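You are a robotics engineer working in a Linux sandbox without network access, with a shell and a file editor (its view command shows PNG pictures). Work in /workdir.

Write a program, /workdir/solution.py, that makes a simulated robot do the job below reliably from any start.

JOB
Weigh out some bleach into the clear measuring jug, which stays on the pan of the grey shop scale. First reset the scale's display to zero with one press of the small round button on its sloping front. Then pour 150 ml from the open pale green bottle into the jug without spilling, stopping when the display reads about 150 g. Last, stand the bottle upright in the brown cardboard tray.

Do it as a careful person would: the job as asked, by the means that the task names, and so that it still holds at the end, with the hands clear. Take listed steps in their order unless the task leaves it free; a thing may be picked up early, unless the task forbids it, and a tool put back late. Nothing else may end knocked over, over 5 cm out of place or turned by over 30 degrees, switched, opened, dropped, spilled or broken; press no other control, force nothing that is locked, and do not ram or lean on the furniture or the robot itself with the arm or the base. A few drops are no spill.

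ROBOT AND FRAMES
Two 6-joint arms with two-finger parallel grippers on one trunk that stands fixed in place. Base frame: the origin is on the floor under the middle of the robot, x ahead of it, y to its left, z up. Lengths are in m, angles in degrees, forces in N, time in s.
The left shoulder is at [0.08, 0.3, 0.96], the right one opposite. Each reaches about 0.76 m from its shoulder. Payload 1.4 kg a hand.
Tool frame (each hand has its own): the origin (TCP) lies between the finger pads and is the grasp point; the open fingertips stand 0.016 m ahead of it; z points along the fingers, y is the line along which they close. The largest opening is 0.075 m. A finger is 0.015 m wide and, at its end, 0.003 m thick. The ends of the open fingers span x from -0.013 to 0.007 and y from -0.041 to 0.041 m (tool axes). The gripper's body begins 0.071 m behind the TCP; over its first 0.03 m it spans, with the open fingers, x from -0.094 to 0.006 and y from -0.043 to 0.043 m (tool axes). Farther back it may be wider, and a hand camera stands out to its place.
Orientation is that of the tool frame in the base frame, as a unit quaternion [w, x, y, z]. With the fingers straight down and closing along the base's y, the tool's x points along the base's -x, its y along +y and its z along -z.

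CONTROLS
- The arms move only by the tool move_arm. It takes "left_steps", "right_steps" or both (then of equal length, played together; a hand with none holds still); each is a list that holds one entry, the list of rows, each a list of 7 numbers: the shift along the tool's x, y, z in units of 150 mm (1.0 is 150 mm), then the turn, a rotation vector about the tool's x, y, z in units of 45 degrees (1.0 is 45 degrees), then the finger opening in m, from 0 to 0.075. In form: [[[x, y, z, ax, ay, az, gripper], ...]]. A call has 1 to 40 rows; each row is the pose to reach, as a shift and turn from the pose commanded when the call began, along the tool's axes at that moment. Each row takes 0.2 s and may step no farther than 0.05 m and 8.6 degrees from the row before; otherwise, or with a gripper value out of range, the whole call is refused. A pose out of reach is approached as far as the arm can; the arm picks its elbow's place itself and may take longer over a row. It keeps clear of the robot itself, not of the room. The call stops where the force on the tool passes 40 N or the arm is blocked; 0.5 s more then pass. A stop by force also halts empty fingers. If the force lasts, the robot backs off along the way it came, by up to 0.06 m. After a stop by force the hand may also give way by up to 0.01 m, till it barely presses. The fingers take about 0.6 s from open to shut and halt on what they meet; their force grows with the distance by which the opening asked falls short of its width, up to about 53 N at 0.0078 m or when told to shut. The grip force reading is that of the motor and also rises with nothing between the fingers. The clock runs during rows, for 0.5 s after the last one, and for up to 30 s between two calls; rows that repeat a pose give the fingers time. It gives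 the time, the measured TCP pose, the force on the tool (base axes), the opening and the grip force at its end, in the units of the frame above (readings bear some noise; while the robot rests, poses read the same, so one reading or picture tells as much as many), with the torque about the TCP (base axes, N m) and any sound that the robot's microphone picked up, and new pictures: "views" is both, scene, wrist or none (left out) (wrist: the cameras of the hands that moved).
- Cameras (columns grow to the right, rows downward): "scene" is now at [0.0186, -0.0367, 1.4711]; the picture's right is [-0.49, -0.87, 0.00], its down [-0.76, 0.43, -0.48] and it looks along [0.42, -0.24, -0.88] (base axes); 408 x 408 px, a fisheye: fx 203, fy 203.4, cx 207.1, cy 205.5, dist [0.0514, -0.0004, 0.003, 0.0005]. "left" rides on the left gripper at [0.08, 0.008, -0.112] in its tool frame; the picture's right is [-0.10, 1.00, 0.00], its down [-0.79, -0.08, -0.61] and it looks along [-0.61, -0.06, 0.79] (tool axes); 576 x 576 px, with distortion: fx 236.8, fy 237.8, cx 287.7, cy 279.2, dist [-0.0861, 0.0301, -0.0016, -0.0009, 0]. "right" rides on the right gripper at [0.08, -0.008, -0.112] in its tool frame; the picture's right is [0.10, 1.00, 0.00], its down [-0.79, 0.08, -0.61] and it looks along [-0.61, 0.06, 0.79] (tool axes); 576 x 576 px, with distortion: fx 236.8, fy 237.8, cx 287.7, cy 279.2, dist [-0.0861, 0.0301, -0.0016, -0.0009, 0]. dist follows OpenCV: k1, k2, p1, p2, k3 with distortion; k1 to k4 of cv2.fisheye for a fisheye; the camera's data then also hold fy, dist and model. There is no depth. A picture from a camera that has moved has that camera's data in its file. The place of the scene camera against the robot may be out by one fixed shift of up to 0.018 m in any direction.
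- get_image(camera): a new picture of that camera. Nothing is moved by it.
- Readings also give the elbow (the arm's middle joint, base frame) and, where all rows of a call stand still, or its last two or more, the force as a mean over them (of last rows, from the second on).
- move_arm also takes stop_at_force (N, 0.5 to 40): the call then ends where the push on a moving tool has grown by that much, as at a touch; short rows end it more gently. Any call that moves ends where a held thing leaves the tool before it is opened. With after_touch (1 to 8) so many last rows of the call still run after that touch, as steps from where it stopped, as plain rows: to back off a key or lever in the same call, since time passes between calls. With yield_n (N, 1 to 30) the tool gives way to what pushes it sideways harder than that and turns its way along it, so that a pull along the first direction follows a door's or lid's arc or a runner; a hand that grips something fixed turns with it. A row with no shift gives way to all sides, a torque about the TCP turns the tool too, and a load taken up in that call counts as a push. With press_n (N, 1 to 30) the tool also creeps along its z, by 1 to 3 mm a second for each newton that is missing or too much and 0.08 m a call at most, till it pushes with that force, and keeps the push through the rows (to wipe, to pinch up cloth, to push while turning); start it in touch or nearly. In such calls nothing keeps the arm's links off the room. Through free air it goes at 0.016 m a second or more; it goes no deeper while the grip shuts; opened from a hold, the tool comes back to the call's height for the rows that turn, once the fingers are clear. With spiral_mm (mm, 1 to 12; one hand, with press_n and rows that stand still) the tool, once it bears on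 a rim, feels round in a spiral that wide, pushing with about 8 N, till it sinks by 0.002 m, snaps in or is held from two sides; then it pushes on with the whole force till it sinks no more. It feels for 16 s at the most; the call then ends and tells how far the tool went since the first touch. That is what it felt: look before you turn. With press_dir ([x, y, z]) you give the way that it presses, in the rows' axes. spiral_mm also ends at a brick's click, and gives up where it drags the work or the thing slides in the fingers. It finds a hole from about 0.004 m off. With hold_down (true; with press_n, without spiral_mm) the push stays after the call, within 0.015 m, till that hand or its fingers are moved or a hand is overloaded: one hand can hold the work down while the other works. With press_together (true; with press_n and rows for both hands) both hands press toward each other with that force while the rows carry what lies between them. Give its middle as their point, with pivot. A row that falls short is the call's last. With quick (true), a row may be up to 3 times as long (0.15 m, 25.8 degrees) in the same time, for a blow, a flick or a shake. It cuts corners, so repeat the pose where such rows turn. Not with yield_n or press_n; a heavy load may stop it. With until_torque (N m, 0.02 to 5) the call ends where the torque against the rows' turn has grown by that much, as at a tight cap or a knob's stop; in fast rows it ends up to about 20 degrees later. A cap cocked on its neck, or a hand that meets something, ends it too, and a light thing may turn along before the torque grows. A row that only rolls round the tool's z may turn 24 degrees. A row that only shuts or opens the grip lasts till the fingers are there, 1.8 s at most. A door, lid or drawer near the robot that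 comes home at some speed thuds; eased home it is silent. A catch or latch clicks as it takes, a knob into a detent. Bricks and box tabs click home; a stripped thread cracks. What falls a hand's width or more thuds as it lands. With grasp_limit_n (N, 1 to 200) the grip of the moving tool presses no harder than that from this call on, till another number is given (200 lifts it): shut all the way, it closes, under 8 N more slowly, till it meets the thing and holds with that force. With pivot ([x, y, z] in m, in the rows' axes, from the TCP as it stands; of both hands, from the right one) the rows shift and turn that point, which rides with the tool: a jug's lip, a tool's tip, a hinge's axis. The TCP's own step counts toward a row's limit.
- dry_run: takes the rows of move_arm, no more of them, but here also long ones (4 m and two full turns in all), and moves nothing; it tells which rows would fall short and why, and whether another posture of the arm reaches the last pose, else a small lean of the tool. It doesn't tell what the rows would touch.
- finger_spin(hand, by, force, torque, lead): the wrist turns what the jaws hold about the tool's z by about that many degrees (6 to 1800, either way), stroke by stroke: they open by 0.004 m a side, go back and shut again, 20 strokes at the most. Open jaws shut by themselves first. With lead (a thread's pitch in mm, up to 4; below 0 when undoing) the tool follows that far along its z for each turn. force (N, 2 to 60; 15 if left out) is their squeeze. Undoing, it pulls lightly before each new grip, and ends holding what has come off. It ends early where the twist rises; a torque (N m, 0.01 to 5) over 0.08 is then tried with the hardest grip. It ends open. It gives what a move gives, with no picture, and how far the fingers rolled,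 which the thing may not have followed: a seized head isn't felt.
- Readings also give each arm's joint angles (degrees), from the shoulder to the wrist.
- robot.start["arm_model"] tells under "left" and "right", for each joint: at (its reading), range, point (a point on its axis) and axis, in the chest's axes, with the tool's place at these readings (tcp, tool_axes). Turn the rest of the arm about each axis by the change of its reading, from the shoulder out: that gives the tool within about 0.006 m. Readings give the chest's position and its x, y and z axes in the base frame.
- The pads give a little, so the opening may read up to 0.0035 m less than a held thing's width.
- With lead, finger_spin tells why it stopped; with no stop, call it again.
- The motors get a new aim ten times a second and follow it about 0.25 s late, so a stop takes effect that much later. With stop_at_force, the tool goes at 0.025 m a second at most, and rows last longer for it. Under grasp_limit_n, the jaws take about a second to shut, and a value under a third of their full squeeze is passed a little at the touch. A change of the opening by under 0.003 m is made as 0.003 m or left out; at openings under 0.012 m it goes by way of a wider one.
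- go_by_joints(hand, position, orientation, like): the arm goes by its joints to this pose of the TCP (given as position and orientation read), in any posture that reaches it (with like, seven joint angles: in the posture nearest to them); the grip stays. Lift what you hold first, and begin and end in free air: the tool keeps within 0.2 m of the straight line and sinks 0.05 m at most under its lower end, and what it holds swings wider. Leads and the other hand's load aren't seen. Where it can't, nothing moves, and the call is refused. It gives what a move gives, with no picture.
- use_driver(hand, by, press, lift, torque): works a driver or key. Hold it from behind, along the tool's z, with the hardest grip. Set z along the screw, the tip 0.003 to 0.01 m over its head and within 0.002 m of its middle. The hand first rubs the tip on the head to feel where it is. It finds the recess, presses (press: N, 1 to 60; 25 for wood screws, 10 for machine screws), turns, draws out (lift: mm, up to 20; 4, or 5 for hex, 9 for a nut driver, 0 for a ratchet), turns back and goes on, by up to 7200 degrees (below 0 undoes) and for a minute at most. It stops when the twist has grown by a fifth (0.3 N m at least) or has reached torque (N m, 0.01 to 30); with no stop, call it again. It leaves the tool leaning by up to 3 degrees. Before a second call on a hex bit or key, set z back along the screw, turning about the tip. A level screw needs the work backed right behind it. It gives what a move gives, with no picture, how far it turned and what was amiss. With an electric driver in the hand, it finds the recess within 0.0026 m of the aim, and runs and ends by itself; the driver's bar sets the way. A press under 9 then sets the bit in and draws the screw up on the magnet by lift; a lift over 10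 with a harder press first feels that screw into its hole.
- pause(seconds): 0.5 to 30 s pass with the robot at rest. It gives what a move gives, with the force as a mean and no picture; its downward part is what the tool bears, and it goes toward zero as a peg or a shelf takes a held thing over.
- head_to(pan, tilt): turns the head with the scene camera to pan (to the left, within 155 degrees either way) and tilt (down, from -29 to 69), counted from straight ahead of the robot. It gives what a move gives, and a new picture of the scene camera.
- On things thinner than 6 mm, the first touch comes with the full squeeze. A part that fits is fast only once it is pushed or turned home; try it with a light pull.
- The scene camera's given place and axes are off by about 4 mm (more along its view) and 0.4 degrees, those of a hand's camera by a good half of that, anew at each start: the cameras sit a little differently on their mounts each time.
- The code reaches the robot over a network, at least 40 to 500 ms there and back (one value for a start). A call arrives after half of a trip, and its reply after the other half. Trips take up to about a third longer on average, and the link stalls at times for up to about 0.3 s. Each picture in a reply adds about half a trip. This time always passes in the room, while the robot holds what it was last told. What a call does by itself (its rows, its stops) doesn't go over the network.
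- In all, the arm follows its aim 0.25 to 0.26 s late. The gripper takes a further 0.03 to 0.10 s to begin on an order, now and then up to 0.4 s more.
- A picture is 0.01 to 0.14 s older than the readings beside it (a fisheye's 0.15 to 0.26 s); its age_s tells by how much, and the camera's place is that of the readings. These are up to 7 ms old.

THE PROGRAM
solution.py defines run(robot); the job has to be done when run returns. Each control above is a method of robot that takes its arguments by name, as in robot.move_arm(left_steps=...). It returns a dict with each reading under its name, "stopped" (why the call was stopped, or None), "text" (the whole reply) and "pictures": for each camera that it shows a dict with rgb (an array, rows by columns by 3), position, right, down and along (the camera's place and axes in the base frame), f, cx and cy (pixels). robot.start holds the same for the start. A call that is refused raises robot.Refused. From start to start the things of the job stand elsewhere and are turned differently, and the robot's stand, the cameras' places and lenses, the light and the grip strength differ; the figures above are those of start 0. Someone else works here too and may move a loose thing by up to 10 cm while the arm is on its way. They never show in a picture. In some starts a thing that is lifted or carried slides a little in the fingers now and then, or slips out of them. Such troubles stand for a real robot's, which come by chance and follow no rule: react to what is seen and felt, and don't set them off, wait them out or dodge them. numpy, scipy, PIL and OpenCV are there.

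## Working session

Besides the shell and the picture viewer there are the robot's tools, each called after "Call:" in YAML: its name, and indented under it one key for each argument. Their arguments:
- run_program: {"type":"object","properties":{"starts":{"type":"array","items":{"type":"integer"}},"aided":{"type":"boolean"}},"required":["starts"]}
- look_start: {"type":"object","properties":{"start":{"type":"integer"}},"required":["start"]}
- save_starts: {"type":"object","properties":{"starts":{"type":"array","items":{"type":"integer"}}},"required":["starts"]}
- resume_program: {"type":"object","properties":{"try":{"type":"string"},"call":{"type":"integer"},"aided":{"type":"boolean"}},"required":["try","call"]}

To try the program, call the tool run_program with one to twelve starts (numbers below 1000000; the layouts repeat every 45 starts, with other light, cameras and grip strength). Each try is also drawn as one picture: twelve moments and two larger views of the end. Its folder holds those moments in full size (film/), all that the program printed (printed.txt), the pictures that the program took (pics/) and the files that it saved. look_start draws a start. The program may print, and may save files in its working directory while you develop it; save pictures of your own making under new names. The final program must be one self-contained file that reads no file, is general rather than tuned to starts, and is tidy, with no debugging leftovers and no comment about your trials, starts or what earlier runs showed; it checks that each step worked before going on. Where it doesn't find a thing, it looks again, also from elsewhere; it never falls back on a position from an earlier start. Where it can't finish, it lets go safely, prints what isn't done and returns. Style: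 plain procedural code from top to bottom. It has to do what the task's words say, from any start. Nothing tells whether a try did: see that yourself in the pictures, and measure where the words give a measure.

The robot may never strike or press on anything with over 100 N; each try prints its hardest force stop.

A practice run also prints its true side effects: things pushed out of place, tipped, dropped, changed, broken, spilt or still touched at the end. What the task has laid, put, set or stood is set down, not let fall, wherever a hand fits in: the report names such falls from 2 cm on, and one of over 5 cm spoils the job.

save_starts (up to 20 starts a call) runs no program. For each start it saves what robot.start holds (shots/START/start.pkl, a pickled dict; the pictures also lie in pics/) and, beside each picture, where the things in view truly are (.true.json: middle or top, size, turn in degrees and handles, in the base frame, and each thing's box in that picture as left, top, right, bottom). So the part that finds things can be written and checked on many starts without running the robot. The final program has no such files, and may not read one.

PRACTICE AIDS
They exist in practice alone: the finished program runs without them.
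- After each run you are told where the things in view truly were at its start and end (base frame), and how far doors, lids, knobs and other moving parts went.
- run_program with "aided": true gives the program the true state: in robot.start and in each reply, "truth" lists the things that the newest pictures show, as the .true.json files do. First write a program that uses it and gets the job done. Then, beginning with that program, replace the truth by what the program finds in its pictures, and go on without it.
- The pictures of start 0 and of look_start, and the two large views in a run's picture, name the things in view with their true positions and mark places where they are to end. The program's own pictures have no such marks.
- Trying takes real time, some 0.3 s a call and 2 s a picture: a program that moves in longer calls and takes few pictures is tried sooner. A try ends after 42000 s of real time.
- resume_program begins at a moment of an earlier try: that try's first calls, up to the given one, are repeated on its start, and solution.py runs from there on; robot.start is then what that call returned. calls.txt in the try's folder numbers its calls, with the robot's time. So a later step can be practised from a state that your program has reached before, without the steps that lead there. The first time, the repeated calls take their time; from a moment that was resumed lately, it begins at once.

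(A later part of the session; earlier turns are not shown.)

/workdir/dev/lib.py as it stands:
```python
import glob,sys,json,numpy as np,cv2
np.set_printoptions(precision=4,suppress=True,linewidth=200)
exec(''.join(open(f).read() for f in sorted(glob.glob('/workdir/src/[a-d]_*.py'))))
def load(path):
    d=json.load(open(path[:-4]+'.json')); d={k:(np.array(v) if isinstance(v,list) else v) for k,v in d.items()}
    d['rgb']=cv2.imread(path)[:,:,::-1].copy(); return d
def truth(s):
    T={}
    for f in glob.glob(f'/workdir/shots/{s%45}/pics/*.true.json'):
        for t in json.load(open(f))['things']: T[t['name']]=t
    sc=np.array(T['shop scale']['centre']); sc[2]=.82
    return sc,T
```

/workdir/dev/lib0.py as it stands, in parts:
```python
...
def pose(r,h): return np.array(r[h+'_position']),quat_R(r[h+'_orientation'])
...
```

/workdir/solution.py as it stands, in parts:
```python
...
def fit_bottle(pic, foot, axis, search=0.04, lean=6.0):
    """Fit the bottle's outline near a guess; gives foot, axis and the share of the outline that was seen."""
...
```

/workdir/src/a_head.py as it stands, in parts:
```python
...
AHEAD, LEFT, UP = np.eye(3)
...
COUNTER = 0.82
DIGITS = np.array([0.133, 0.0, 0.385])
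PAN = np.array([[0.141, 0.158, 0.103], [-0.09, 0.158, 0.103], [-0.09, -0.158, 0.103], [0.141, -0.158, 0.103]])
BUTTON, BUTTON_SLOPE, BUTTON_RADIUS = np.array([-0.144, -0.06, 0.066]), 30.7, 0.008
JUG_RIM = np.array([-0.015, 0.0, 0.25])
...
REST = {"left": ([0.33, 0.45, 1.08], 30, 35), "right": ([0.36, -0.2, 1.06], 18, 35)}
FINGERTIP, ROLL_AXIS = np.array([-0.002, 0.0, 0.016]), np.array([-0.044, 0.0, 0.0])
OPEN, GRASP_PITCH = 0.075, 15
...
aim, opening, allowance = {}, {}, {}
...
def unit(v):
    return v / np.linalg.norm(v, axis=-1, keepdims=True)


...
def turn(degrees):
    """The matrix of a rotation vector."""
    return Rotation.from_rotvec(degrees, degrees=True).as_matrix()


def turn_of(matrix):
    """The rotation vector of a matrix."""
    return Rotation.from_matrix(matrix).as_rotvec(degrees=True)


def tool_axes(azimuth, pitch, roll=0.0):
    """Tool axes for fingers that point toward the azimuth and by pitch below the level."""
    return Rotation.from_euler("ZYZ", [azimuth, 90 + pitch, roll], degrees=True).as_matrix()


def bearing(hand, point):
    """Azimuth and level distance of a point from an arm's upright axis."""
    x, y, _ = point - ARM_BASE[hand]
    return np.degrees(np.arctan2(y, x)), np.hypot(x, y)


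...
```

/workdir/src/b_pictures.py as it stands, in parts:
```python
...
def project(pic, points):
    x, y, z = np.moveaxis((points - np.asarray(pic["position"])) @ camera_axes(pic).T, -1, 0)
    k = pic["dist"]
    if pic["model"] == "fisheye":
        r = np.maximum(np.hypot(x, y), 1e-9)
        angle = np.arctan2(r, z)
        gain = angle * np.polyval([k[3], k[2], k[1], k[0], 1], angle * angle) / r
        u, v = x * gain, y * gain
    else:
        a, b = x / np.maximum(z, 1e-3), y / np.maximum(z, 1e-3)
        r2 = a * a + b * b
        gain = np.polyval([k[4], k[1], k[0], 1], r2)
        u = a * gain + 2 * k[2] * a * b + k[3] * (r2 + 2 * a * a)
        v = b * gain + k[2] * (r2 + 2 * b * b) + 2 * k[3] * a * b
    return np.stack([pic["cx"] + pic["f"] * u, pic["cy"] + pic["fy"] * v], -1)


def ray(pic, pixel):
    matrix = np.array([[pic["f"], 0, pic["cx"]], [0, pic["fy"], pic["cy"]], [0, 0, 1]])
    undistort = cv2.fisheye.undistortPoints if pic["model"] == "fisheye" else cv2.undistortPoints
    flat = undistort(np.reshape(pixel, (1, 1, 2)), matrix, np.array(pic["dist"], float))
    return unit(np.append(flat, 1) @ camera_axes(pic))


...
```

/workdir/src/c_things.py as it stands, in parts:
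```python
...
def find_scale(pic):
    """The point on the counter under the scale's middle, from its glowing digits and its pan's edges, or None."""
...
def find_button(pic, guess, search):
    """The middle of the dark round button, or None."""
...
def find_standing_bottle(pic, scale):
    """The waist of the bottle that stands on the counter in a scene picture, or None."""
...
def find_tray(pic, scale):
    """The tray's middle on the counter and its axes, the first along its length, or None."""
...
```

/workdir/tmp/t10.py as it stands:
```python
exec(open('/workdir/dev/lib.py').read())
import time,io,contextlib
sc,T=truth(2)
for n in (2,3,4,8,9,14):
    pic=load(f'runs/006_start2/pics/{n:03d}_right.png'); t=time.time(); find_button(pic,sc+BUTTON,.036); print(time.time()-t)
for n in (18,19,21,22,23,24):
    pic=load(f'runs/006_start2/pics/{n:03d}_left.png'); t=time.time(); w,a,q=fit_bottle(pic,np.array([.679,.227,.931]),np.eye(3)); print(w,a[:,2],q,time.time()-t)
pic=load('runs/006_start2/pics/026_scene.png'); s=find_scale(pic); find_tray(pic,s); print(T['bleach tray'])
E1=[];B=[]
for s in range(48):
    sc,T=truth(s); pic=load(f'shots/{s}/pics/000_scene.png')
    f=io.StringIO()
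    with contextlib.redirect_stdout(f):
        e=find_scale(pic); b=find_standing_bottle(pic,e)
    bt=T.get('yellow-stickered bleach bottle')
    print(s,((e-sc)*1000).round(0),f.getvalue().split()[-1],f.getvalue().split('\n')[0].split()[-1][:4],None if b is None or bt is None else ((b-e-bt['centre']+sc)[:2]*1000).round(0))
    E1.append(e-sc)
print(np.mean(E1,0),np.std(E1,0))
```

```bash
cd /workdir && python3 - <<'E'
import re
s=open('src/b_pictures.py').read()
s=s.replace('''np.stack([pic["cx"] + pic["f"] * u, pic["cy"] + pic["fy"] * v], -1)''','''np.stack([pic["cx"] + pic["f"] * u, pic["cy"] + pic["fy"] * v], -1) - 0.5''')
s=s.replace('''np.reshape(pixel, (1, 1, 2)), matrix''','''np.reshape(pixel, (1, 1, 2)) + 0.5, matrix''')
open('src/b_pictures.py','w').write(s)
s=open('src/a_head.py').read()
s=s.replace("30.7, 0.008","30.7, 0.009")
open('src/a_head.py','w').write(s)
s=open('tmp/t10.py').read()
s=s.replace("    print(s,((e-sc)","    if b is not None and bt: B.append(b-bt['centre'])\n    0 and print(s,((e-sc)")+"print(np.mean(B,0),np.std(B,0))\n"
open('tmp/t10.py','w').write(s)
E
python3 tmp/t10.py
```

```text
button [ 0.4888 -0.1127  0.8923] 1.0
0.21797466278076172
button [ 0.4941 -0.1087  0.886 ] 1.0
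0.15309429168701172
button [ 0.4938 -0.1089  0.8863] 1.0
0.15067315101623535
button [ 0.4962 -0.1107  0.8848] 0.83
0.1561131477355957
button [ 0.4966 -0.1106  0.8844] 0.79
0.14870142936706543
button [ 0.4939 -0.1088  0.8864] 1.0
0.16079449653625488
[0.6803 0.2218 0.9586] [-0.0124 -0.0616  0.998 ] 0.8977272727272727 0.11354327201843262
[0.6802 0.222  0.956 ] [-0.016  -0.0604  0.998 ] 0.9659090909090909 0.11084604263305664
[0.6806 0.2231 0.9536] [-0.0241 -0.0583  0.998 ] 0.875 0.12339544296264648
[0.6825 0.2234 0.9509] [-0.1018 -0.022   0.9946] 0.5454545454545454 0.14098572731018066
[0.6819 0.2252 0.9505] [-0.1081 -0.0191  0.994 ] 0.5 0.12706708908081055
[0.6881 0.222  0.9519] [-0.1307 -0.0411  0.9906] 0.42045454545454547 0.11940360069274902
scale [ 0.6535 -0.0417  0.815 ] 0.8732585906982422
tray (array([ 0.6935, -0.3667,  0.815 ]), np.float64(21.000000000000004)) 0.88
{'name': 'bleach tray', 'centre': [0.673, -0.37, 0.85], 'size': [0.3, 0.2, 0.06], 'yaw': -159.0, 'tilt': 0, 'foot_top_z': [0.82, 0.88]}
[-0.0035  0.0005 -0.0008] [0.009  0.0079 0.0041]
[0.0043 0.0028 0.0102] [0.0092 0.008  0.0041]
```

```bash
cd /workdir && python3 - <<'E'
s=open('src/a_head.py').read()
s=s.replace("DIGITS = np.array([0.133, 0.0, 0.385])","DIGITS = np.array([0.13, 0.0, 0.384])")
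s=s.replace("[[0.141, 0.158, 0.103], [-0.09, 0.158, 0.103], [-0.09, -0.158, 0.103], [0.141, -0.158, 0.103]]","[[0.138, 0.158, 0.102], [-0.093, 0.158, 0.102], [-0.093, -0.158, 0.102], [0.138, -0.158, 0.102]]")
open('src/a_head.py','w').write(s)
E
cat > src/e_motion.py <<'E'
# Moving the arms

def pose_of(reply, hand):
    w, x, y, z = reply[hand + "_orientation"]
    return np.array(reply[hand + "_position"], float), Rotation.from_quat([x, y, z, w]).as_matrix()


def command(robot, hand, position, axes, speed=0.16, spin=35.0, rest=0, views="none"):
    """Ease the commanded pose to a new one, at a top speed in m/s and a top spin in degrees/s."""
    start, start_axes = aim[hand]
    shift, rotation = (position - start) @ start_axes, turn_of(start_axes.T @ axes)
    seconds = 1.5 * max(np.linalg.norm(shift) / speed, np.linalg.norm(rotation) / spin)
    count = int(np.clip(np.ceil(seconds / 0.2), 1, 40 - rest))
    parts = np.minimum(np.arange(1, count + rest + 1) / count, 1)
    rows = np.outer(parts ** 2 * (3 - 2 * parts), np.r_[shift / 0.15, rotation / 45]).tolist()
    reply = robot.move_arm(**{hand + "_steps": [[row + [opening[hand]] for row in rows]]}, views=views)
    trace(reply, hand, position, axes)  #dev
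    trouble = reply["stopped"] or next((key for key in reply if "out of reach" in key), None)
    if trouble:
        aim[hand], allowance[hand] = pose_of(reply, hand), np.zeros(6)
        raise RuntimeError(f"the {hand} arm stopped: {trouble}")
    aim[hand] = position, axes
    return reply


def go(robot, hand, position, axes, **options):
    """Move to a pose with the hand's present allowance."""
    return command(robot, hand, position + allowance[hand][:3], turn(allowance[hand][3:]) @ axes, **options)


def shortfall(reply, hand, position, axes):
    reached, reached_axes = pose_of(reply, hand)
    return np.r_[position - reached, turn_of(axes @ reached_axes.T)]


def settle(robot, hand, position, axes, tolerance=0.005, **options):
    """Move to a pose, and correct the allowance till the readings agree with that pose."""
    reply = go(robot, hand, position, axes, **options)
    for _ in range(3):
        short = shortfall(reply, hand, position, axes)
        if np.linalg.norm(short[:3]) < tolerance and np.linalg.norm(short[3:]) < 1.5:
            break
        allowance[hand] = allowance[hand] + 0.9 * short
        reply = go(robot, hand, position, axes, speed=0.05)
    return reply


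def set_fingers(robot, hand, width):
    opening[hand] = width
    return command(robot, hand, *aim[hand], rest=4)


def rest_arm(robot, hand):
    position, azimuth, pitch = REST[hand]
    allowance[hand] = np.zeros(6)
    go(robot, hand, np.array(position), tool_axes(azimuth, pitch))


def look(robot, camera):
    return robot.get_image(camera=camera)["pictures"][camera]


def look_around(robot, find, name):
    """Find a thing with the scene camera, turning the head where the first look fails."""
    for pan, tilt in ((0, 45), (15, 38), (-20, 50), (0, 30)):
        found = find(robot.head_to(pan=pan, tilt=tilt)["pictures"]["scene"])
        if found is not None:
            return found
    raise RuntimeError(f"{name} is not to be seen")


E
cat > src/f_steps.py <<'E'
# Zeroing the scale

def watch_scale(robot, scale):
    """Hold the left hand's camera where it sees the display and the jug."""
    settle(robot, "left", scale + [-0.12, 0.17, 0.38], tool_axes(-36, 18), tolerance=0.01)


def press_button(robot, scale):
    """Bring the right hand's shut fingertips onto the button and press till it clicks."""
    axes = tool_axes(15, 52)
    way, button = axes[:, 2], scale + BUTTON
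    opening["right"] = 0.0

    def hand_at(gap):
        return button - gap * way - axes @ FINGERTIP

    for aside in (0.0, -0.04, 0.04):
        settle(robot, "right", hand_at(0.07) + aside * LEFT, axes)
        found = find_button(look(robot, "right"), button, 0.04)
        if found is not None:
            break
    else:
        raise RuntimeError("the scale's button is not to be seen")
    for gap in (0.035, 0.018):
        button = button if found is None else found
        settle(robot, "right", hand_at(gap), axes, tolerance=0.003, speed=0.08)
        found = find_button(look(robot, "right"), button, 0.012)
    button = button if found is None else found
    for gap in np.arange(0.009, -0.04, -0.003):
        reply = go(robot, "right", hand_at(gap), axes)
        if any("click" in str(value) for key, value in reply.items() if key != "text"):
            break
        short = shortfall(reply, "right", hand_at(gap), axes)[:3]
        if gap > 0:
            allowance["right"][:3] += 0.7 * (short - (short @ way) * way)
    note("button error", button - scale - BUTTON, "gap", gap)  #dev
    look(robot, "right")  #dev
    go(robot, "right", hand_at(0.07), axes, speed=0.1)
    opening["right"] = OPEN
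    rest_arm(robot, "right")


# Taking the bottle and setting it down

def take_bottle(robot, hand, waist):
    """Close in on the bottle under the hand's camera, grip its waist and lift it.

    Gives the pose in which it was gripped, or None, with the hand drawn back, where it was not there or not held.
    """
    azimuth, distance = bearing(hand, waist)
    pitch = np.interp(distance, [0.71, 0.75], [GRASP_PITCH, 8])
    forward, upright = turn(azimuth * UP) @ AHEAD, np.eye(3)
    standoff = waist - 0.14 * forward + 0.045 * UP, tool_axes(azimuth, 24)
    settle(robot, hand, *standoff, tolerance=0.01)
    for gap, search, needed in ((0.09, 0.04, 0.6), (0.06, 0.012, 0.6), (0.0, 0.008, 0.5)):
        waist, fitted, share = fit_bottle(look(robot, hand), waist, upright, search)
        note("bottle", waist, fitted[:, 2], round(share, 2))  #dev
        if share < needed:
            go(robot, hand, *standoff)
            return None
        if gap:
            upright = turn(np.degrees(np.cross(UP, fitted[:, 2])))
        axes = upright @ tool_axes(azimuth, pitch)
        settle(robot, hand, waist - gap * upright @ forward, axes, speed=0.08)
    look(robot, hand)  #dev
    reply = set_fingers(robot, hand, 0.0)
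    gripped = pose_of(reply, hand)
    allowance[hand] = allowance[hand] + np.r_[0.025 * UP, -4 * axes[:, 1]]
    reply = settle(robot, hand, gripped[0] + 0.025 * UP, axes, tolerance=0.008, speed=0.05)
    look(robot, hand)  #dev
    return gripped[0], axes


def set_down(robot, hand, position, axes):
    """Lower the held bottle till it stands, with the hand near this position, let go and draw back."""
    settle(robot, hand, position + 0.03 * UP, axes, tolerance=0.008, speed=0.1)
    loaded, height = allowance[hand], aim[hand][0][2]
    load = 1.0
    for _ in range(20):
        height -= 0.008
        allowance[hand] = load * loaded
        allowance[hand][2] = height - position[2]
        reached = pose_of(go(robot, hand, position, axes, speed=0.05), hand)[0]
        load = np.clip((height - reached[2]) / max(loaded[2], 0.015), 0, 1)
        if reached[2] - height > 0.013:
            break
    else:
        raise RuntimeError("the bottle finds nothing to stand on")
    allowance[hand] = np.zeros(6)
    go(robot, hand, reached - 0.004 * UP, axes, speed=0.05)
    set_fingers(robot, hand, OPEN)
    look(robot, hand)  #dev
    backward = -unit(axes[:, 2] * [1, 1, 0])
    go(robot, hand, reached + 0.06 * backward + 0.005 * UP, axes, speed=0.07)
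    go(robot, hand, reached + 0.13 * backward + 0.05 * UP, axes @ turn(10 * LEFT))
    waist, fitted, share = fit_bottle(look(robot, hand), reached, np.eye(3))
    note("stands", waist, fitted[:, 2], round(share, 2))  #dev
    return share > 0.6


def fetch_bottle(robot, scale):
    """Get the bottle into the right hand. Where that can't reach, the left hand first stands it nearer."""
    for _ in range(6):
        rest_arm(robot, "left")
        waist = look_around(robot, lambda pic: find_standing_bottle(pic, scale), "the standing bottle")
        if waist[0] < scale[0] - 0.115 and bearing("right", waist)[1] < 0.735:
            gripped = take_bottle(robot, "right", waist)
            if gripped is not None:
                return gripped
            rest_arm(robot, "right")
        else:
            gripped = take_bottle(robot, "left", waist)
            if gripped is not None:
                position, axes = gripped
                spot = np.r_[scale[:2] + [-0.145, 0.217], position[2]]
                go(robot, "left", position + [-0.01, max(0, spot[1] + 0.015 - position[1]), 0.03], axes, speed=0.1)
                swing = turn((bearing("left", spot)[0] - bearing("left", position)[0]) * UP)
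                set_down(robot, "left", spot, swing @ axes)
    raise RuntimeError("the bottle could not be taken")


E
cat > src/z_run.py <<'E'
def run(robot):
    begin(robot)  #dev
    for hand in ("left", "right"):
        aim[hand], opening[hand], allowance[hand] = pose_of(robot.start, hand), OPEN, np.zeros(6)
    rest_arm(robot, "left")
    scale = look_around(robot, lambda pic: find_scale(pic), "the scale")
    watch_scale(robot, scale)
    look(robot, "left")
    press_button(robot, scale)
    look(robot, "left")
    position, axes = fetch_bottle(robot, scale)
    tray = look_around(robot, lambda pic: find_tray(pic, scale), "the tray")
    go(robot, "right", position + [-0.03, 0, 0.12], axes, speed=0.1)
    go(robot, "right", scale + [-0.21, -0.02, 0.28], tool_axes(25, 12), speed=0.12)
    rim = scale + JUG_RIM
    azimuth = bearing("right", rim)[0] - 5
    side = turn(azimuth * UP) @ LEFT
    forward = turn(azimuth * UP) @ AHEAD
    go(robot, "right", rim - 0.1 * forward - 0.17 * side + 0.05 * UP, tool_axes(azimuth, 8), speed=0.12)
    watch_scale(robot, scale)
    look(robot, "left")
    axes = tool_axes(azimuth, 2, -45)
    settle(robot, "right", rim - 0.15 * side + 0.1 * UP - axes @ ROLL_AXIS, axes, speed=0.1, spin=20)
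    look(robot, "left")
    settle(robot, "right", rim + 0.01 * forward - 0.055 * side + 0.1 * UP - axes @ ROLL_AXIS, axes, speed=0.06)
    look(robot, "left"); look(robot, "scene"); look(robot, "right")
E
cat > dev/devtools.py <<'E'
import json as _json
np.set_printoptions(precision=4, suppress=True, linewidth=200)
_seen = {}
_calls = [0]
def note(*a):
    print(*a)
def _truth(reply):
    for t in reply.get("truth") or []:
        if "centre" not in t: continue
        state = np.r_[t["centre"], t.get("tilt", 0) / 1000]
        if t["name"] not in _seen or np.abs(state - _seen[t["name"]]).max() > 0.0025:
            _seen[t["name"]] = state
            print("   TRUTH", t["name"], t["centre"], "tilt", t.get("tilt"), "yaw", t.get("yaw"))
def begin(robot):
    _truth(robot.start)
    for name in ("move_arm", "get_image", "head_to", "pause"):
        def wrap(f):
            def g(**k):
                r = f(**k); _calls[0] += 1; _truth(r); return r
            return g
        try: setattr(robot, name, wrap(getattr(robot, name)))
        except Exception as e: print("nowrap", e)
def trace(reply, hand, position, axes):
    p, R = pose_of(reply, hand)
    extra = [(k, v) for k, v in reply.items() if "sound" in k or "hear" in k or "reach" in k]
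    print(_calls[0], hand[0], "t", reply["time"], "p", p.round(3), "lag", ((p - position) * 1000).round(0), turn_of(R @ axes.T).round(1),
          "al", (allowance[hand] * [1000, 1000, 1000, 1, 1, 1]).round(0), "F", np.round(reply[hand + "_wrist_force"]), "w", reply[hand + "_width"], reply["stopped"] or "", extra or "")


E
cat > build.py <<'E'
import glob,sys
final='final' in sys.argv
text=''
for f in sorted(glob.glob('/workdir/src/*.py')):
    if f.endswith('z_run.py') and not final: text+=open('/workdir/dev/devtools.py').read()
    text+=open(f).read()
if final: text=''.join(l for l in text.splitlines(True) if not l.rstrip().endswith('#dev'))
open('/workdir/solution.py','w').write(text)
compile(text,'solution.py','exec'); print(len(text.splitlines()),'lines')
E
python3 build.py
```

```text
549 lines
```

Call:
run_program:
  starts: [2,33,20]
  aided: true

```text
start 2: the program ran to its end; ended at 115 s after 92 calls; force stops 0; side effects: bleach tipped; bleach is still touched; picture: runs/011_start2/film.png
truly, at the start (base frame, m): shop scale tare button middle [0.496, -0.11, 0.884], slid to -0.0 (shut 0.0, open 0.002); yellow-stickered bleach bottle middle [0.679, 0.227, 0.92], turned 48.0 degrees; measuring jug middle [0.625, -0.05, 0.997], turned 0.0 degrees; tray top [0.673, -0.37, 0.824], turned -159.0 degrees; bleach tray middle [0.673, -0.37, 0.85], turned -159.0 degrees; shop scale middle [0.64, -0.05, 1.03], turned -90.0 degrees
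truly, at the end (base frame, m): yellow-stickered bleach bottle middle [0.681, -0.132, 1.127], turned 25.0 degrees; measuring jug middle [0.625, -0.05, 0.997], turned 0.0 degrees; tray top [0.673, -0.37, 0.824], turned -159.0 degrees; shop scale middle [0.64, -0.05, 1.03], turned -90.0 degrees; bleach tray middle [0.673, -0.37, 0.85], turned -159.0 degrees
truly, parts that move: shop scale tare button slides from 0 (shut) to 2 (open) mm: -0 at the start, -0 to 0.8 on the way, -0 at the end
 tilt 3 yaw 37.0
73 r t 87.2 p [0.514 0.175 0.955] lag [ -8.  -9. -51.] [-5.5  5.4 -0. ] al [ 5.  6. 40.  4. -4.  0.] F [ 5.  5. -5.] w 0.061  
   TRUTH yellow-stickered bleach bottle [0.515, 0.178, 0.939] tilt 2 yaw 37.0
74 r t 88.2 p [0.515 0.179 0.962] lag [ -9.  -8. -53.] [-5.7  5.8  0.1] al [ 7.  9. 50.  5. -5.  0.] F [-5. -4. -4.] w 0.061  
tray (array([ 0.6899, -0.365 ,  0.8169]), np.float64(21.000000000000004)) 0.84
   TRUTH yellow-stickered bleach bottle [0.491, 0.184, 1.03] tilt 2 yaw 38.0
77 r t 91.7 p [0.492 0.184 1.053] lag [ -2.  -3. -57.] [-6.2  5.4  0.3] al [ 7.  9. 50.  5. -5.  0.] F [ 2.  2. -5.] w 0.061  
   TRUTH yellow-stickered bleach bottle [0.449, -0.054, 1.091] tilt 5 yaw 17.0
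78 r t 95.4 p [ 0.45  -0.057  1.109] lag [ -2.  -1. -38.] [-4.1  5.7  0.4] al [ 7.  9. 50.  5. -5.  0.] F [ 1.  0. -4.] w 0.061  
   TRUTH yellow-stickered bleach bottle [0.604, -0.226, 1.109] tilt 9 yaw 9.0
79 r t 99.0 p [ 0.602 -0.229  1.125] lag [ -5.  -0. -41.] [-0.7  7.2  0.1] al [ 7.  9. 50.  5. -5.  0.] F [-8.  0. -7.] w 0.061  
80 l t 103.3 p [0.535 0.128 1.198] lag [-0.  3.  1.] [-0.1 -0.4  0.6] al [0. 0. 0. 0. 0. 0.] F [-7.  1. -7.] w 0.075  
   TRUTH yellow-stickered bleach bottle [0.708, -0.217, 1.119] tilt 40 yaw 23.0
82 r t 107.7 p [ 0.702 -0.209  1.133] lag [ -2.  -1. -52.] [ 0.4  9.  -0. ] al [ 7.  9. 50.  5. -5.  0.] F [-12.  -3.  -7.] w 0.061  
   TRUTH yellow-stickered bleach bottle [0.711, -0.219, 1.114] tilt 46 yaw 25.0
83 r t 108.6 p [ 0.704 -0.213  1.129] lag [  4.   2. -58.] [0.7 9.7 0.1] al [ 3.  2. 52.  0. -9.  0.] F [ 5.  1. -1.] w 0.061  
   TRUTH yellow-stickered bleach bottle [0.708, -0.221, 1.113] tilt 46 yaw 25.0
84 r t 109.5 p [ 0.701 -0.215  1.128] lag [  7.   3. -66.] [ 0.7 10.2  0.2] al [ -3.  -2.  58.  -1. -10.   0.] F [ 7.  1. -1.] w 0.061  
   TRUTH yellow-stickered bleach bottle [0.705, -0.222, 1.125] tilt 48 yaw 25.0
85 r t 110.5 p [ 0.697 -0.216  1.14 ] lag [  7.   4. -61.] [0.4 9.6 0.2] al [ -7.  -3.  65.  -1. -10.  -0.] F [ 9.  3. -3.] w 0.061  
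   TRUTH yellow-stickered bleach bottle [0.681, -0.133, 1.127] tilt 49 yaw 26.0
87 r t 113.5 p [ 0.674 -0.125  1.141] lag [  4.   2. -60.] [-1.1  9.2  0.2] al [ -7.  -3.  65.  -1. -10.  -0.] F [ 6.  1. -3.] w 0.061  
88 r t 114.3 p [ 0.674 -0.125  1.14 ] lag [  3.   1. -56.] [-1.8  8.7  0.2] al [-5. -2. 60.  1. -9. -0.] F [ 2. -0. -3.] w 0.061  
89 r t 115.0 p [ 0.674 -0.124  1.14 ] lag [  1.   1. -52.] [-1.6  8.3  0.1] al [-3. -1. 56.  2. -9. -0.] F [-6. -2. -5.] w 0.061

start 33: the program ran to its end; ended at 125 s after 92 calls; force stops 0; side effects: bleach tipped; bleach is still touched; picture: runs/011_start33/film.png
truly, at the start (base frame, m): shop scale tare button middle [0.546, -0.06, 0.884], slid to -0.0 (shut 0.0, open 0.002); yellow-stickered bleach bottle middle [0.773, 0.226, 0.92], turned -80.0 degrees; measuring jug middle [0.675, 0.0, 0.997], turned 0.0 degrees; tray top [0.785, -0.354, 0.824], turned 6.0 degrees; bleach tray middle [0.785, -0.354, 0.85], turned 6.0 degrees; shop scale middle [0.69, 0.0, 1.03], turned -90.0 degrees
truly, at the end (base frame, m): yellow-stickered bleach bottle middle [0.699, -0.082, 1.117], turned -105.0 degrees; measuring jug middle [0.675, 0.0, 0.997], turned 0.0 degrees; shop scale middle [0.69, 0.0, 1.03], turned -90.0 degrees; bleach tray middle [0.785, -0.354, 0.85], turned 6.0 degrees
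truly, parts that move: shop scale tare button slides from 0 (shut) to 2 (open) mm: -0 at the start, -0 to 0.8 on the way, -0 at the end
-stickered bleach bottle [0.502, 0.225, 0.94] tilt 4 yaw -82.0
73 r t 96.0 p [0.493 0.233 0.981] lag [ -2.  -8. -60.] [-6.7  5.7 -0.2] al [ 4.  9. 59.  6. -5.  0.] F [-0. -1. -5.] w 0.0619  
tray (array([ 0.7674, -0.3485,  0.8235]), np.float64(6.000000000000002)) 0.93
   TRUTH yellow-stickered bleach bottle [0.475, 0.235, 1.03] tilt 5 yaw -82.0
76 r t 99.7 p [0.467 0.24  1.072] lag [  2.  -0. -65.] [-6.9  5.3  0.1] al [ 4.  9. 59.  6. -5.  0.] F [-3. -6. -8.] w 0.0619  
   TRUTH yellow-stickered bleach bottle [0.464, -0.003, 1.088] tilt 3 yaw -108.0
77 r t 103.5 p [ 0.46  -0.004  1.123] lag [ -2.   1. -40.] [-4.8  5.1  0.4] al [ 4.  9. 59.  6. -5.  0.] F [ 1.  1. -4.] w 0.0619  
   TRUTH yellow-stickered bleach bottle [0.628, -0.178, 1.114] tilt 11 yaw -107.0
78 r t 107.3 p [ 0.627 -0.181  1.144] lag [ -2.  -1. -38.] [-1.3  6.4 -0.2] al [ 4.  9. 59.  6. -5.  0.] F [-6.  0. -6.] w 0.0615  
79 l t 111.5 p [0.548 0.178 1.204] lag [0. 1. 1.] [ 0.  -0.2  0.6] al [0. 0. 0. 0. 0. 0.] F [-8.  1. -8.] w 0.0748  
   TRUTH yellow-stickered bleach bottle [0.735, -0.165, 1.123] tilt 36 yaw -105.0
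81 r t 115.8 p [ 0.726 -0.155  1.154] lag [  1.  -2. -48.] [-0.   8.3 -0.1] al [ 4.  9. 59.  6. -5.  0.] F [-9. -2. -7.] w 0.0615  
   TRUTH yellow-stickered bleach bottle [0.737, -0.169, 1.087] tilt 40 yaw -104.0
82 r t 116.8 p [ 0.728 -0.157  1.119] lag [  8.   2. -72.] [-0.8 10.6 -0.2] al [-0.  3. 49.  1. -8.  0.] F [12.  3. -1.] w 0.0615  
   TRUTH yellow-stickered bleach bottle [0.733, -0.17, 1.116] tilt 42 yaw -105.0
83 r t 118.2 p [ 0.723 -0.16   1.148] lag [  9.   2. -65.] [-0.5  9.8 -0. ] al [ -7.  -1.  70.   1. -10.   0.] F [ 6.  1. -4.] w 0.0615  
   TRUTH yellow-stickered bleach bottle [0.731, -0.17, 1.11] tilt 42 yaw -105.0
84 r t 119.0 p [ 0.72  -0.162  1.141] lag [  9.   1. -67.] [-0.4  9.8  0.1] al [ -9.  -2.  65.   1. -10.   0.] F [-1.  0. -5.] w 0.0615  
   TRUTH yellow-stickered bleach bottle [0.699, -0.082, 1.115] tilt 42 yaw -104.0
86 r t 122.2 p [ 0.691 -0.07   1.146] lag [  7.   2. -62.] [-1.7  9.1  0.5] al [ -9.  -2.  65.   1. -10.   0.] F [-5. -2. -7.] w 0.0613  
87 r t 123.0 p [ 0.691 -0.07   1.148] lag [  4.   1. -56.] [-2.2  8.4  0.3] al [-7. -2. 62.  2. -9. -1.] F [-1. -2. -5.] w 0.0613  
88 r t 123.8 p [ 0.691 -0.07   1.148] lag [  2.   1. -51.] [-2.2  7.8  0.1] al [-4. -1. 57.  2. -8. -0.] F [-3. -2. -5.] w 0.0613  
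89 r t 124.6 p [ 0.691 -0.07   1.148] lag [  0.   1. -46.] [-2.1  7.2 -0.1] al [-2. -1. 52.  2. -8. -0.] F [-0.  0. -2.] w 0.0613

start 20: the program ran to its end; ended at 118 s after 91 calls; force stops 0; side effects: bleach tipped; bleach is still touched; picture: runs/011_start20/film.png
truly, at the start (base frame, m): shop scale tare button middle [0.496, -0.01, 0.884], slid to -0.0 (shut 0.0, open 0.002); yellow-stickered bleach bottle middle [0.545, 0.363, 0.92], turned -142.0 degrees; measuring jug middle [0.625, 0.05, 0.997], turned 0.0 degrees; tray top [0.647, -0.369, 0.824], turned 141.0 degrees; bleach tray middle [0.647, -0.369, 0.85], turned 141.0 degrees; shop scale middle [0.64, 0.05, 1.03], turned -90.0 degrees; right grey cupboard door middle [0.457, -0.349, 0.451], turned to 0.0 degrees (shut 0.0, open 108.0)
truly, at the end (base frame, m): yellow-stickered bleach bottle middle [0.707, -0.038, 1.095], turned -156.0 degrees; measuring jug middle [0.625, 0.05, 0.997], turned 0.0 degrees; tray top [0.647, -0.369, 0.824], turned 141.0 degrees; shop scale middle [0.64, 0.05, 1.03], turned -90.0 degrees; bleach tray middle [0.647, -0.369, 0.85], turned 141.0 degrees
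truly, parts that move: shop scale tare button slides from 0 (shut) to 2 (open) mm: -0 at the start, -0 to 1.4 on the way, -0 at the end; right grey cupboard door turns from 0 (shut) to 108 (open) degrees: 0 at the start, 0 to 0 on the way, 0 at the end
 39.  4. -3.  0.] F [-3. -3. -6.] w 0.06  
   TRUTH yellow-stickered bleach bottle [0.516, 0.259, 0.94] tilt 2 yaw -152.0
73 r t 89.4 p [0.503 0.261 0.993] lag [ -2.  -6. -60.] [-6.4  5.3 -0.5] al [ 2.  6. 57.  6. -5.  0.] F [-2. -3. -5.] w 0.06  
tray (array([ 0.6603, -0.3796,  0.8207]), np.float64(140.99999999999997)) 0.95
   TRUTH yellow-stickered bleach bottle [0.49, 0.266, 1.047] tilt 1 yaw -152.0
76 r t 93.1 p [0.476 0.266 1.1  ] lag [  2.  -1. -48.] [-5.5  4.   0.1] al [ 2.  6. 57.  6. -5.  0.] F [-2. -4. -6.] w 0.06  
   TRUTH yellow-stickered bleach bottle [0.452, 0.03, 1.075] tilt 3 yaw -175.0
77 r t 96.9 p [0.44  0.03  1.119] lag [ -2.   3. -39.] [-4.9  4.8  1.1] al [ 2.  6. 57.  6. -5.  0.] F [ 3.  3. -2.] w 0.06  
   TRUTH yellow-stickered bleach bottle [0.631, -0.144, 1.094] tilt 5 yaw -177.0
78 r t 100.7 p [ 0.617 -0.15   1.137] lag [ -4.  -0. -41.] [-1.4  6.9 -0.3] al [ 2.  6. 57.  6. -5.  0.] F [-7. -1. -7.] w 0.06  
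79 l t 104.5 p [0.529 0.214 1.202] lag [-1.  3.  1.] [-0.2 -0.2  0.8] al [0. 0. 0. 0. 0. 0.] F [-3.  1. -3.] w 0.075  
   TRUTH yellow-stickered bleach bottle [0.74, -0.124, 1.107] tilt 39 yaw -161.0
81 r t 108.9 p [ 0.716 -0.119  1.148] lag [  1.  -1. -48.] [-0.4  8.2 -0.2] al [ 2.  6. 57.  6. -5.  0.] F [-8. -3. -7.] w 0.0597  
   TRUTH yellow-stickered bleach bottle [0.742, -0.126, 1.074] tilt 44 yaw -159.0
82 r t 109.9 p [ 0.719 -0.122  1.117] lag [  7.  -0. -72.] [-1.1 10.7 -0.1] al [-0.  2. 49.  1. -8.  1.] F [ 0.  1. -4.] w 0.0597  
   TRUTH yellow-stickered bleach bottle [0.741, -0.127, 1.096] tilt 46 yaw -158.0
83 r t 111.3 p [ 0.715 -0.121  1.138] lag [  9.   2. -71.] [-1.2 10.7  0.2] al [ -6.   0.  70.   1. -10.   0.] F [ 8.  2. -3.] w 0.0597  
   TRUTH yellow-stickered bleach bottle [0.707, -0.036, 1.104] tilt 50 yaw -155.0
85 r t 114.5 p [ 0.68  -0.031  1.144] lag [  6.   2. -65.] [-2.6  9.5  0.5] al [ -6.   0.  70.   1. -10.   0.] F [-2. -1. -6.] w 0.0592  
   TRUTH yellow-stickered bleach bottle [0.708, -0.037, 1.107] tilt 49 yaw -156.0
86 r t 115.3 p [ 0.681 -0.032  1.148] lag [  7.   4. -57.] [-2.8  8.4  0.6] al [ -6.  -2.  66.   2. -10.  -1.] F [ 9.  5. -1.] w 0.0592  
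   TRUTH yellow-stickered bleach bottle [0.707, -0.038, 1.093] tilt 48 yaw -156.0
87 r t 116.3 p [ 0.681 -0.033  1.134] lag [  7.   4. -63.] [-3.   8.6  0.5] al [-7. -4. 58.  3. -9. -1.] F [10.  3. -1.] w 0.0592  
88 r t 117.1 p [ 0.681 -0.033  1.136] lag [  7.   5. -67.] [-3.3  8.7  0.4] al [-7. -4. 63.  3. -9. -1.] F [-4. -2. -7.] w 0.0592
```

```bash
cd /workdir && cut -c1-200 runs/011_start20/printed.txt | head -125
```

```text
   TRUTH shop scale tare button [0.496, -0.01, 0.884] tilt None yaw None
   TRUTH yellow-stickered bleach bottle [0.545, 0.363, 0.92] tilt 0 yaw -142.0
   TRUTH measuring jug [0.625, 0.05, 0.997] tilt 0 yaw 0.0
   TRUTH bleach tray [0.647, -0.369, 0.85] tilt 0 yaw 141.0
   TRUTH shop scale [0.64, 0.05, 1.03] tilt 0 yaw -90.0
   TRUTH right grey cupboard door [0.457, -0.349, 0.451] tilt None yaw None
1 l t 3.4 p [0.33  0.45  1.079] lag [ 0. -0. -1.] [-0.2  0.6 -0.2] al [0. 0. 0. 0. 0. 0.] F [ 0. -2. -0.] w 0.075  
scale [0.6503 0.0404 0.8207] 0.8083766460418701
3 l t 8.6 p [0.53  0.214 1.202] lag [-0.  3.  2.] [-0.2 -0.   0.9] al [0. 0. 0. 0. 0. 0.] F [-4.  1. -5.] w 0.075  
5 r t 12.1 p [ 0.452 -0.037  0.954] lag [-2. -3.  1.] [-0.1  0.3  0.1] al [0. 0. 0. 0. 0. 0.] F [1. 0. 0.] w 0.0  
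button [ 0.4797 -0.0014  0.9107] 1.0
7 r t 13.7 p [ 0.448 -0.011  0.952] lag [-0. -1.  3.] [ 0.3 -0.3  0.2] al [0. 0. 0. 0. 0. 0.] F [-4. -5. -2.] w 0.0  
button [0.4788 0.0018 0.9086] 1.0
9 r t 14.9 p [ 0.454 -0.006  0.935] lag [-3. -2.  1.] [-0.2  0.3  0.2] al [0. 0. 0. 0. 0. 0.] F [-7. -7. -2.] w 0.0  
10 r t 15.7 p [ 0.458 -0.003  0.935] lag [-2. -1.  2.] [-0.1  0.2  0.2] al [ 3.  2. -1.  0. -0. -0.] F [ 2.  1. -1.] w 0.0  
button [0.4823 0.0017 0.9056] 0.92
12 r t 16.7 p [ 0.464 -0.002  0.924] lag [-5. -1.  1.] [-0.2  0.2  0.1] al [ 3.  2. -1.  0. -0. -0.] F [-5. -4. -1.] w 0.0  
13 r t 17.5 p [ 0.467 -0.002  0.923] lag [-4. -1.  1.] [-0.3  0.1  0. ] al [ 4.  1. -0.  0. -0. -0.] F [-5. -4. -1.] w 0.0  
14 r t 18.3 p [ 0.468 -0.002  0.92 ] lag [-5. -1.  1.] [-0.3  0.1  0. ] al [ 4.  1. -0.  0. -0. -0.] F [-4. -3.  1.] w 0.0  
15 r t 19.1 p [ 0.47  -0.001  0.917] lag [-5. -1.  1.] [-0.4  0.2 -0. ] al [ 4.  1. -0.  0. -0. -0.] F [-4. -3. -1.] w 0.0  
16 r t 20.0 p [ 0.473 -0.001  0.916] lag [-4. -1.  1.] [-0.4  0.1  0. ] al [ 4.  1. -0.  0. -0. -0.] F [-7. -5. -1.] w 0.0  
17 r t 20.8 p [ 0.475 -0.     0.914] lag [-4. -1.  2.] [-0.4 -0.  -0. ] al [ 4.  1. -0.  0. -0. -0.] F [-4. -3. -0.] w 0.0  
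18 r t 21.6 p [0.477 0.    0.911] lag [-4. -1.  1.] [-0.4  0.1  0. ] al [ 4.  1. -0.  0. -0. -0.] F [-5. -4. -0.] w 0.0  
19 r t 22.4 p [0.478 0.001 0.909] lag [-4. -0.  2.] [-0.4  0.1  0. ] al [ 4.  1. -0.  0. -0. -0.] F [-3. -0.  1.] w 0.0  
20 r t 23.2 p [0.479 0.001 0.908] lag [-5. -1.  3.] [-0.4  0.1  0. ] al [ 4.  1. -0.  0. -0. -0.] F [-8. -6. -0.] w 0.0  
21 r t 24.0 p [0.48  0.001 0.907] lag [-6. -1.  5.] [-0.4  0.1  0.1] al [ 4.  1. -0.  0. -0. -0.] F [-6. -3. -0.] w 0.0  [('heard', 'click')]
button error [-0.024   0.0214  0.0189] gap -0.018000000000000002
23 r t 26.2 p [ 0.437 -0.01   0.968] lag [ 3.  1. -4.] [-0.2  0.1  0.3] al [ 4.  1. -0.  0. -0. -0.] F [3. 3. 1.] w 0.0  
24 r t 29.0 p [ 0.361 -0.198  1.062] lag [1. 2. 2.] [ 0.4 -0.2 -0.2] al [0. 0. 0. 0. 0. 0.] F [2. 2. 3.] w 0.075  
26 l t 33.0 p [0.333 0.45  1.081] lag [3. 0. 1.] [ 0.  -0.2 -0.4] al [0. 0. 0. 0. 0. 0.] F [ 2. -1. -1.] w 0.075  
bottle in scene [0.5563 0.3564 0.9317] 0.6
28 l t 36.6 p [0.417 0.342 0.98 ] lag [0. 2. 4.] [-0.1 -0.5  0.5] al [0. 0. 0. 0. 0. 0.] F [0. 1. 2.] w 0.075  
   TRUTH bleach cap [0.8, 0.32, 0.83] tilt 0 yaw 0.0
bottle [0.5398 0.3634 0.9525] [-0.006  -0.0157  0.9999] 0.9
30 l t 38.5 p [0.452 0.352 0.955] lag [ 1. -1.  3.] [ 0.  -0.3  0.1] al [0. 0. 0. 0. 0. 0.] F [-2. -1.  2.] w 0.075  
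bottle [0.5371 0.3651 0.9509] [ 0.0026 -0.0139  0.9999] 0.95
32 l t 39.9 p [0.475 0.357 0.95 ] lag [-3. -1. -1.] [ 0.  -0.1  0.2] al [0. 0. 0. 0. 0. 0.] F [-4. -2. -0.] w 0.075  
bottle [0.5376 0.3647 0.9497] [-0.003  -0.0164  0.9999] 0.94
34 l t 41.9 p [0.536 0.365 0.952] lag [-2.  0.  2.] [-0.1 -0.7  0.1] al [0. 0. 0. 0. 0. 0.] F [-4. -0.  0.] w 0.075  
36 l t 43.9 p [0.537 0.364 0.952] lag [-0. -0.  3.] [ 0.  -0.4 -0.2] al [0. 0. 0. 0. 0. 0.] F [-2.  0. -0.] w 0.0586  
   TRUTH yellow-stickered bleach bottle [0.53, 0.362, 0.926] tilt 4 yaw -142.0
37 l t 46.1 p [0.524 0.362 0.96 ] lag [-13.  -2. -43.] [-1.   7.3 -0. ] al [ 0.  0. 25.  0. -4. -0.] F [ 0. -0. -7.] w 0.0585  
   TRUTH yellow-stickered bleach bottle [0.542, 0.364, 0.945] tilt 2 yaw -142.0
38 l t 47.4 p [0.536 0.364 0.978] lag [-13.  -2. -40.] [-1.2  7.5 -0.1] al [11.  2. 41.  1. -7. -0.] F [-2.  0. -2.] w 0.0584  
   TRUTH yellow-stickered bleach bottle [0.538, 0.363, 0.952] tilt 1 yaw -142.0
40 l t 48.4 p [0.531 0.364 0.986] lag [ -8.  -2. -37.] [-1.   6.8 -0.1] al [11.  2. 41.  1. -7. -0.] F [ 7.  0. -4.] w 0.0584  
   TRUTH yellow-stickered bleach bottle [0.515, 0.261, 0.955] tilt 2 yaw -154.0
41 l t 50.8 p [0.509 0.262 0.986] lag [ -8.   3. -37.] [0.4 7.  0.4] al [11.  2. 41.  1. -7. -0.] F [ 4. -1. -2.] w 0.0582  
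42 l t 51.8 p [0.507 0.261 0.984] lag [-10.   2. -31.] [0.4 6.5 0.2] al [11.  2. 63.  1. -7. -0.] F [ 1.  0. -2.] w 0.0582  
   TRUTH yellow-stickered bleach bottle [0.512, 0.261, 0.949] tilt 2 yaw -155.0
43 l t 52.8 p [0.505 0.262 0.98 ] lag [ -9.   3. -27.] [0.6 5.4 0.2] al [ 9.  1. 55.  1. -5. -0.] F [ 0. -0. -0.] w 0.0582  
   TRUTH yellow-stickered bleach bottle [0.508, 0.261, 0.94] tilt 3 yaw -154.0
44 l t 53.8 p [0.502 0.261 0.971] lag [-10.   2. -28.] [0.5 5.9 0.2] al [ 7.  1. 47.  1. -5. -0.] F [-2. -0. -2.] w 0.0582  
   TRUTH yellow-stickered bleach bottle [0.508, 0.261, 0.932] tilt 3 yaw -154.0
45 l t 54.8 p [0.502 0.261 0.963] lag [-11.   2. -28.] [0.5 6.3 0.3] al [ 8.  1. 39.  1. -5. -0.] F [-0.  0. -0.] w 0.0582  
   TRUTH yellow-stickered bleach bottle [0.508, 0.261, 0.924] tilt 3 yaw -154.0
46 l t 55.8 p [0.502 0.261 0.956] lag [-11.   2. -28.] [0.5 6.3 0.3] al [ 8.  1. 31.  1. -5. -0.] F [ 0.  0. -1.] w 0.0582  
   TRUTH yellow-stickered bleach bottle [0.511, 0.261, 0.922] tilt 3 yaw -154.0
47 l t 56.8 p [0.504 0.26  0.952] lag [ -9.   2. -23.] [0.4 5.1 0.2] al [ 8.  1. 23.  1. -5. -0.] F [1. 0. 0.] w 0.0582  
48 l t 57.8 p [0.505 0.26  0.952] lag [ -6.   2. -15.] [0.5 3.4 0.2] al [ 6.  1. 15.  1. -4. -0.] F [-1.  1.  0.] w 0.0582  
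49 l t 58.9 p [0.506 0.26  0.952] lag [-4.  2. -8.] [0.6 1.9 0.2] al [ 4.  1.  7.  0. -3. -0.] F [ 1.  1. -0.] w 0.0582  
   TRUTH yellow-stickered bleach bottle [0.514, 0.26, 0.921] tilt 2 yaw -154.0
50 l t 59.9 p [0.506 0.26  0.951] lag [-1.  3. -0.] [0.7 0.5 0.1] al [ 2.  0. -1.  0. -1. -0.] F [-1.  1.  3.] w 0.0582  
51 l t 60.9 p [0.507 0.26  0.951] lag [1. 2. 8.] [ 0.7 -1.   0.2] al [ 0.  0. -9.  0. -0. -0.] F [-0.  2.  4.] w 0.0582  
   TRUTH yellow-stickered bleach bottle [0.518, 0.26, 0.922] tilt 2 yaw -154.0
52 l t 61.9 p [0.51  0.26  0.951] lag [ 5.  2. 15.] [ 0.5 -2.7  0.3] al [  0.   0. -17.   0.  -0.  -0.] F [1. 1. 4.] w 0.0583  
53 l t 62.9 p [0.513 0.261 0.952] lag [2. 1. 5.] [ 0.7 -1.5  0.2] al [0. 0. 0. 0. 0. 0.] F [ 0. -0. -4.] w 0.0583  
   TRUTH yellow-stickered bleach bottle [0.519, 0.256, 0.92] tilt 0 yaw -154.0
54 l t 64.7 p [0.511 0.26  0.948] lag [1. 1. 2.] [ 0.6 -0.8  0. ] al [0. 0. 0. 0. 0. 0.] F [-0.  0. -1.] w 0.075  
56 l t 66.9 p [0.454 0.266 0.957] lag [ 3. -0.  2.] [ 0.5 -0.5 -0.2] al [0. 0. 0. 0. 0. 0.] F [ 3. -2. -2.] w 0.075  
57 l t 68.3 p [0.38  0.274 0.996] lag [-1. -0. -5.] [-0.   0.5 -0. ] al [0. 0. 0. 0. 0. 0.] F [ 4. -2. -0.] w 0.075  
stands [0.518  0.2578 0.9526] [-0.0146 -0.0161  0.9998] 0.89
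59 l t 71.2 p [0.33  0.449 1.079] lag [-1. -1. -1.] [ 0.3 -0.3 -0.5] al [0. 0. 0. 0. 0. 0.] F [-1. -2. -3.] w 0.075  
bottle in scene [0.5303 0.2484 0.9317] 0.58
61 r t 76.4 p [0.44  0.138 0.978] lag [ 0. -4.  1.] [-0.2  0.2 -0.4] al [0. 0. 0. 0. 0. 0.] F [-5. -7. -1.] w 0.075  
bottle [0.5037 0.2641 0.973 ] [-0.0086 -0.0502  0.9987] 0.75
63 r t 78.5 p [0.445 0.192 0.971] lag [-0. -4.  2.] [-0.4  0.1  0.3] al [0. 0. 0. 0. 0. 0.] F [-3. -3.  2.] w 0.075  
bottle [0.5013 0.2609 0.9701] [-0.0082 -0.06    0.9982] 0.85
65 r t 80.0 p [0.462 0.213 0.973] lag [ 0. -2.  6.] [ 0.3 -0.7  0.2] al [0. 0. 0. 0. 0. 0.] F [-5. -7.  1.] w 0.075  
66 r t 80.8 p [0.463 0.215 0.966] lag [ 1. -3.  5.] [ 0.3 -0.5 -0.1] al [-0.  2. -6. -0.  1. -0.] F [-4. -7. -0.] w 0.075  
bottle [0.5012 0.2604 0.968 ] [-0.0125 -0.0656  0.9978] 0.83
68 r t 82.8 p [0.501 0.261 0.97 ] lag [ 1. -1.  7.] [ 0.6 -0.7 -0.3] al [-0.  2. -6. -0.  1. -0.] F [ -9. -12.  -0.] w 0.075  
70 r t 84.8 p [0.502 0.26  0.971] lag [ 1. -2.  8.] [ 0.7 -0.7 -0.3] al [-0.  2. -6. -0.  1. -0.] F [-2. -4.  1.] w 0.06  
   TRUTH yellow-stickered bleach bottle [0.515, 0.256, 0.921] tilt 2 yaw -153.0
71 r t 87.0 p [0.501 0.259 0.974] lag [ -0.  -3. -41.] [-3.7  2.9 -0.2] al [-0.  2. 19.  3. -2. -0.] F [-2. -2. -5.] w 0.06  
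   TRUTH yellow-stickered bleach bottle [0.513, 0.253, 0.922] tilt 4 yaw -153.0
72 r t 88.2 p [0.5   0.257 0.975] lag [ -3.  -7. -59.] [-6.1  4.9 -0.4] al [ 0.  3. 39.  4. -3.  0.] F [-3. -3. -6.] w 0.06  
   TRUTH yellow-stickered bleach bottle [0.516, 0.259, 0.94] tilt 2 yaw -152.0
73 r t 89.4 p [0.503 0.261 0.993] lag [ -2.  -6. -60.] [-6.4  5.3 -0.5] al [ 2.  6. 57.  6. -5.  0.] F [-2. -3. -5.] w 0.06  
tray (array([ 0.6603, -0.3796,  0.8207]), np.float64(140.99999999999997)) 0.95
   TRUTH yellow-stickered bleach bottle [0.49, 0.266, 1.047] tilt 1 yaw -152.0
76 r t 93.1 p [0.476 0.266 1.1  ] lag [  2.  -1. -48.] [-5.5  4.   0.1] al [ 2.  6. 57.  6. -5.  0.] F [-2. -4. -6.] w 0.06  
   TRUTH yellow-stickered bleach bottle [0.452, 0.03, 1.075] tilt 3 yaw -175.0
77 r t 96.9 p [0.44  0.03  1.119] lag [ -2.   3. -39.] [-4.9  4.8  1.1] al [ 2.  6. 57.  6. -5.  0.] F [ 3.  3. -2.] w 0.06  
   TRUTH yellow-stickered bleach bottle [0.631, -0.144, 1.094] tilt 5 yaw -177.0
78 r t 100.7 p [ 0.617 -0.15   1.137] lag [ -4.  -0. -41.] [-1.4  6.9 -0.3] al [ 2.  6. 57.  6. -5.  0.] F [-7. -1. -7.] w 0.06  
79 l t 104.5 p [0.529 0.214 1.202] lag [-1.  3.  1.] [-0.2 -0.2  0.8] al [0. 0. 0. 0. 0. 0.] F [-3.  1. -3.] w 0.075  
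   TRUTH yellow-stickered bleach bottle [0.74, -0.124, 1.107] tilt 39 yaw -161.0
81 r t 108.9 p [ 0.716 -0.119  1.148] lag [  1.  -1. -48.] [-0.4  8.2 -0.2] al [ 2.  6. 57.  6. -5.  0.] F [-8. -3. -7.] w 0.0597  
   TRUTH yellow-stickered bleach bottle [0.742, -0.126, 1.074] tilt 44 yaw -159.0
82 r t 109.9 p [ 0.719 -0.122  1.117] lag [  7.  -0. -72.] [-1.1 10.7 -0.1] al [-0.  2. 49.  1. -8.  1.] F [ 0.  1. -4.] w 0.0597  
   TRUTH yellow-stickered bleach bottle [0.741, -0.127, 1.096] tilt 46 yaw -158.0
83 r t 111.3 p [ 0.715 -0.121  1.138] lag [  9.   2. -71.] [-1.2 10.7  0.2] al [ -6.   0.  70.   1. -10.   0.] F [ 8.  2. -3.] w 0.0597  
   TRUTH yellow-stickered bleach bottle [0.707, -0.036, 1.104] tilt 50 yaw -155.0
85 r t 114.5 p [ 0.68  -0.031  1.144] lag [  6.   2. -65.] [-2.6  9.5  0.5] al [ -6.   0.  70.   1. -10.   0.] F [-2. -1. -6.] w 0.0592  
   TRUTH yellow-stickered bleach bottle [0.708, -0.037, 1.107] tilt 49 yaw -156.0
86 r t 115.3 p [ 0.681 -0.032  1.148] lag [  7.   4. -57.] [-2.8  8.4  0.6] al [ -6.  -2.  66.   2. -10.  -1.] F [ 9.  5. -1.] w 0.0592  
   TRUTH yellow-stickered bleach bottle [0.707, -0.038, 1.093] tilt 48 yaw -156.0
87 r t 116.3 p [ 0.681 -0.033  1.134] lag [  7.   4. -63.] [-3.   8.6  0.5] al [-7. -4. 58.  3. -9. -1.] F [10.  3. -1.] w 0.0592  
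88 r t 117.1 p [ 0.681 -0.033  1.136] lag [  7.   5. -67.] [-3.3  8.7  0.4] al [-7. -4. 63.  3. -9. -1.] F [-4. -2. -7.] w 0.0592  
```

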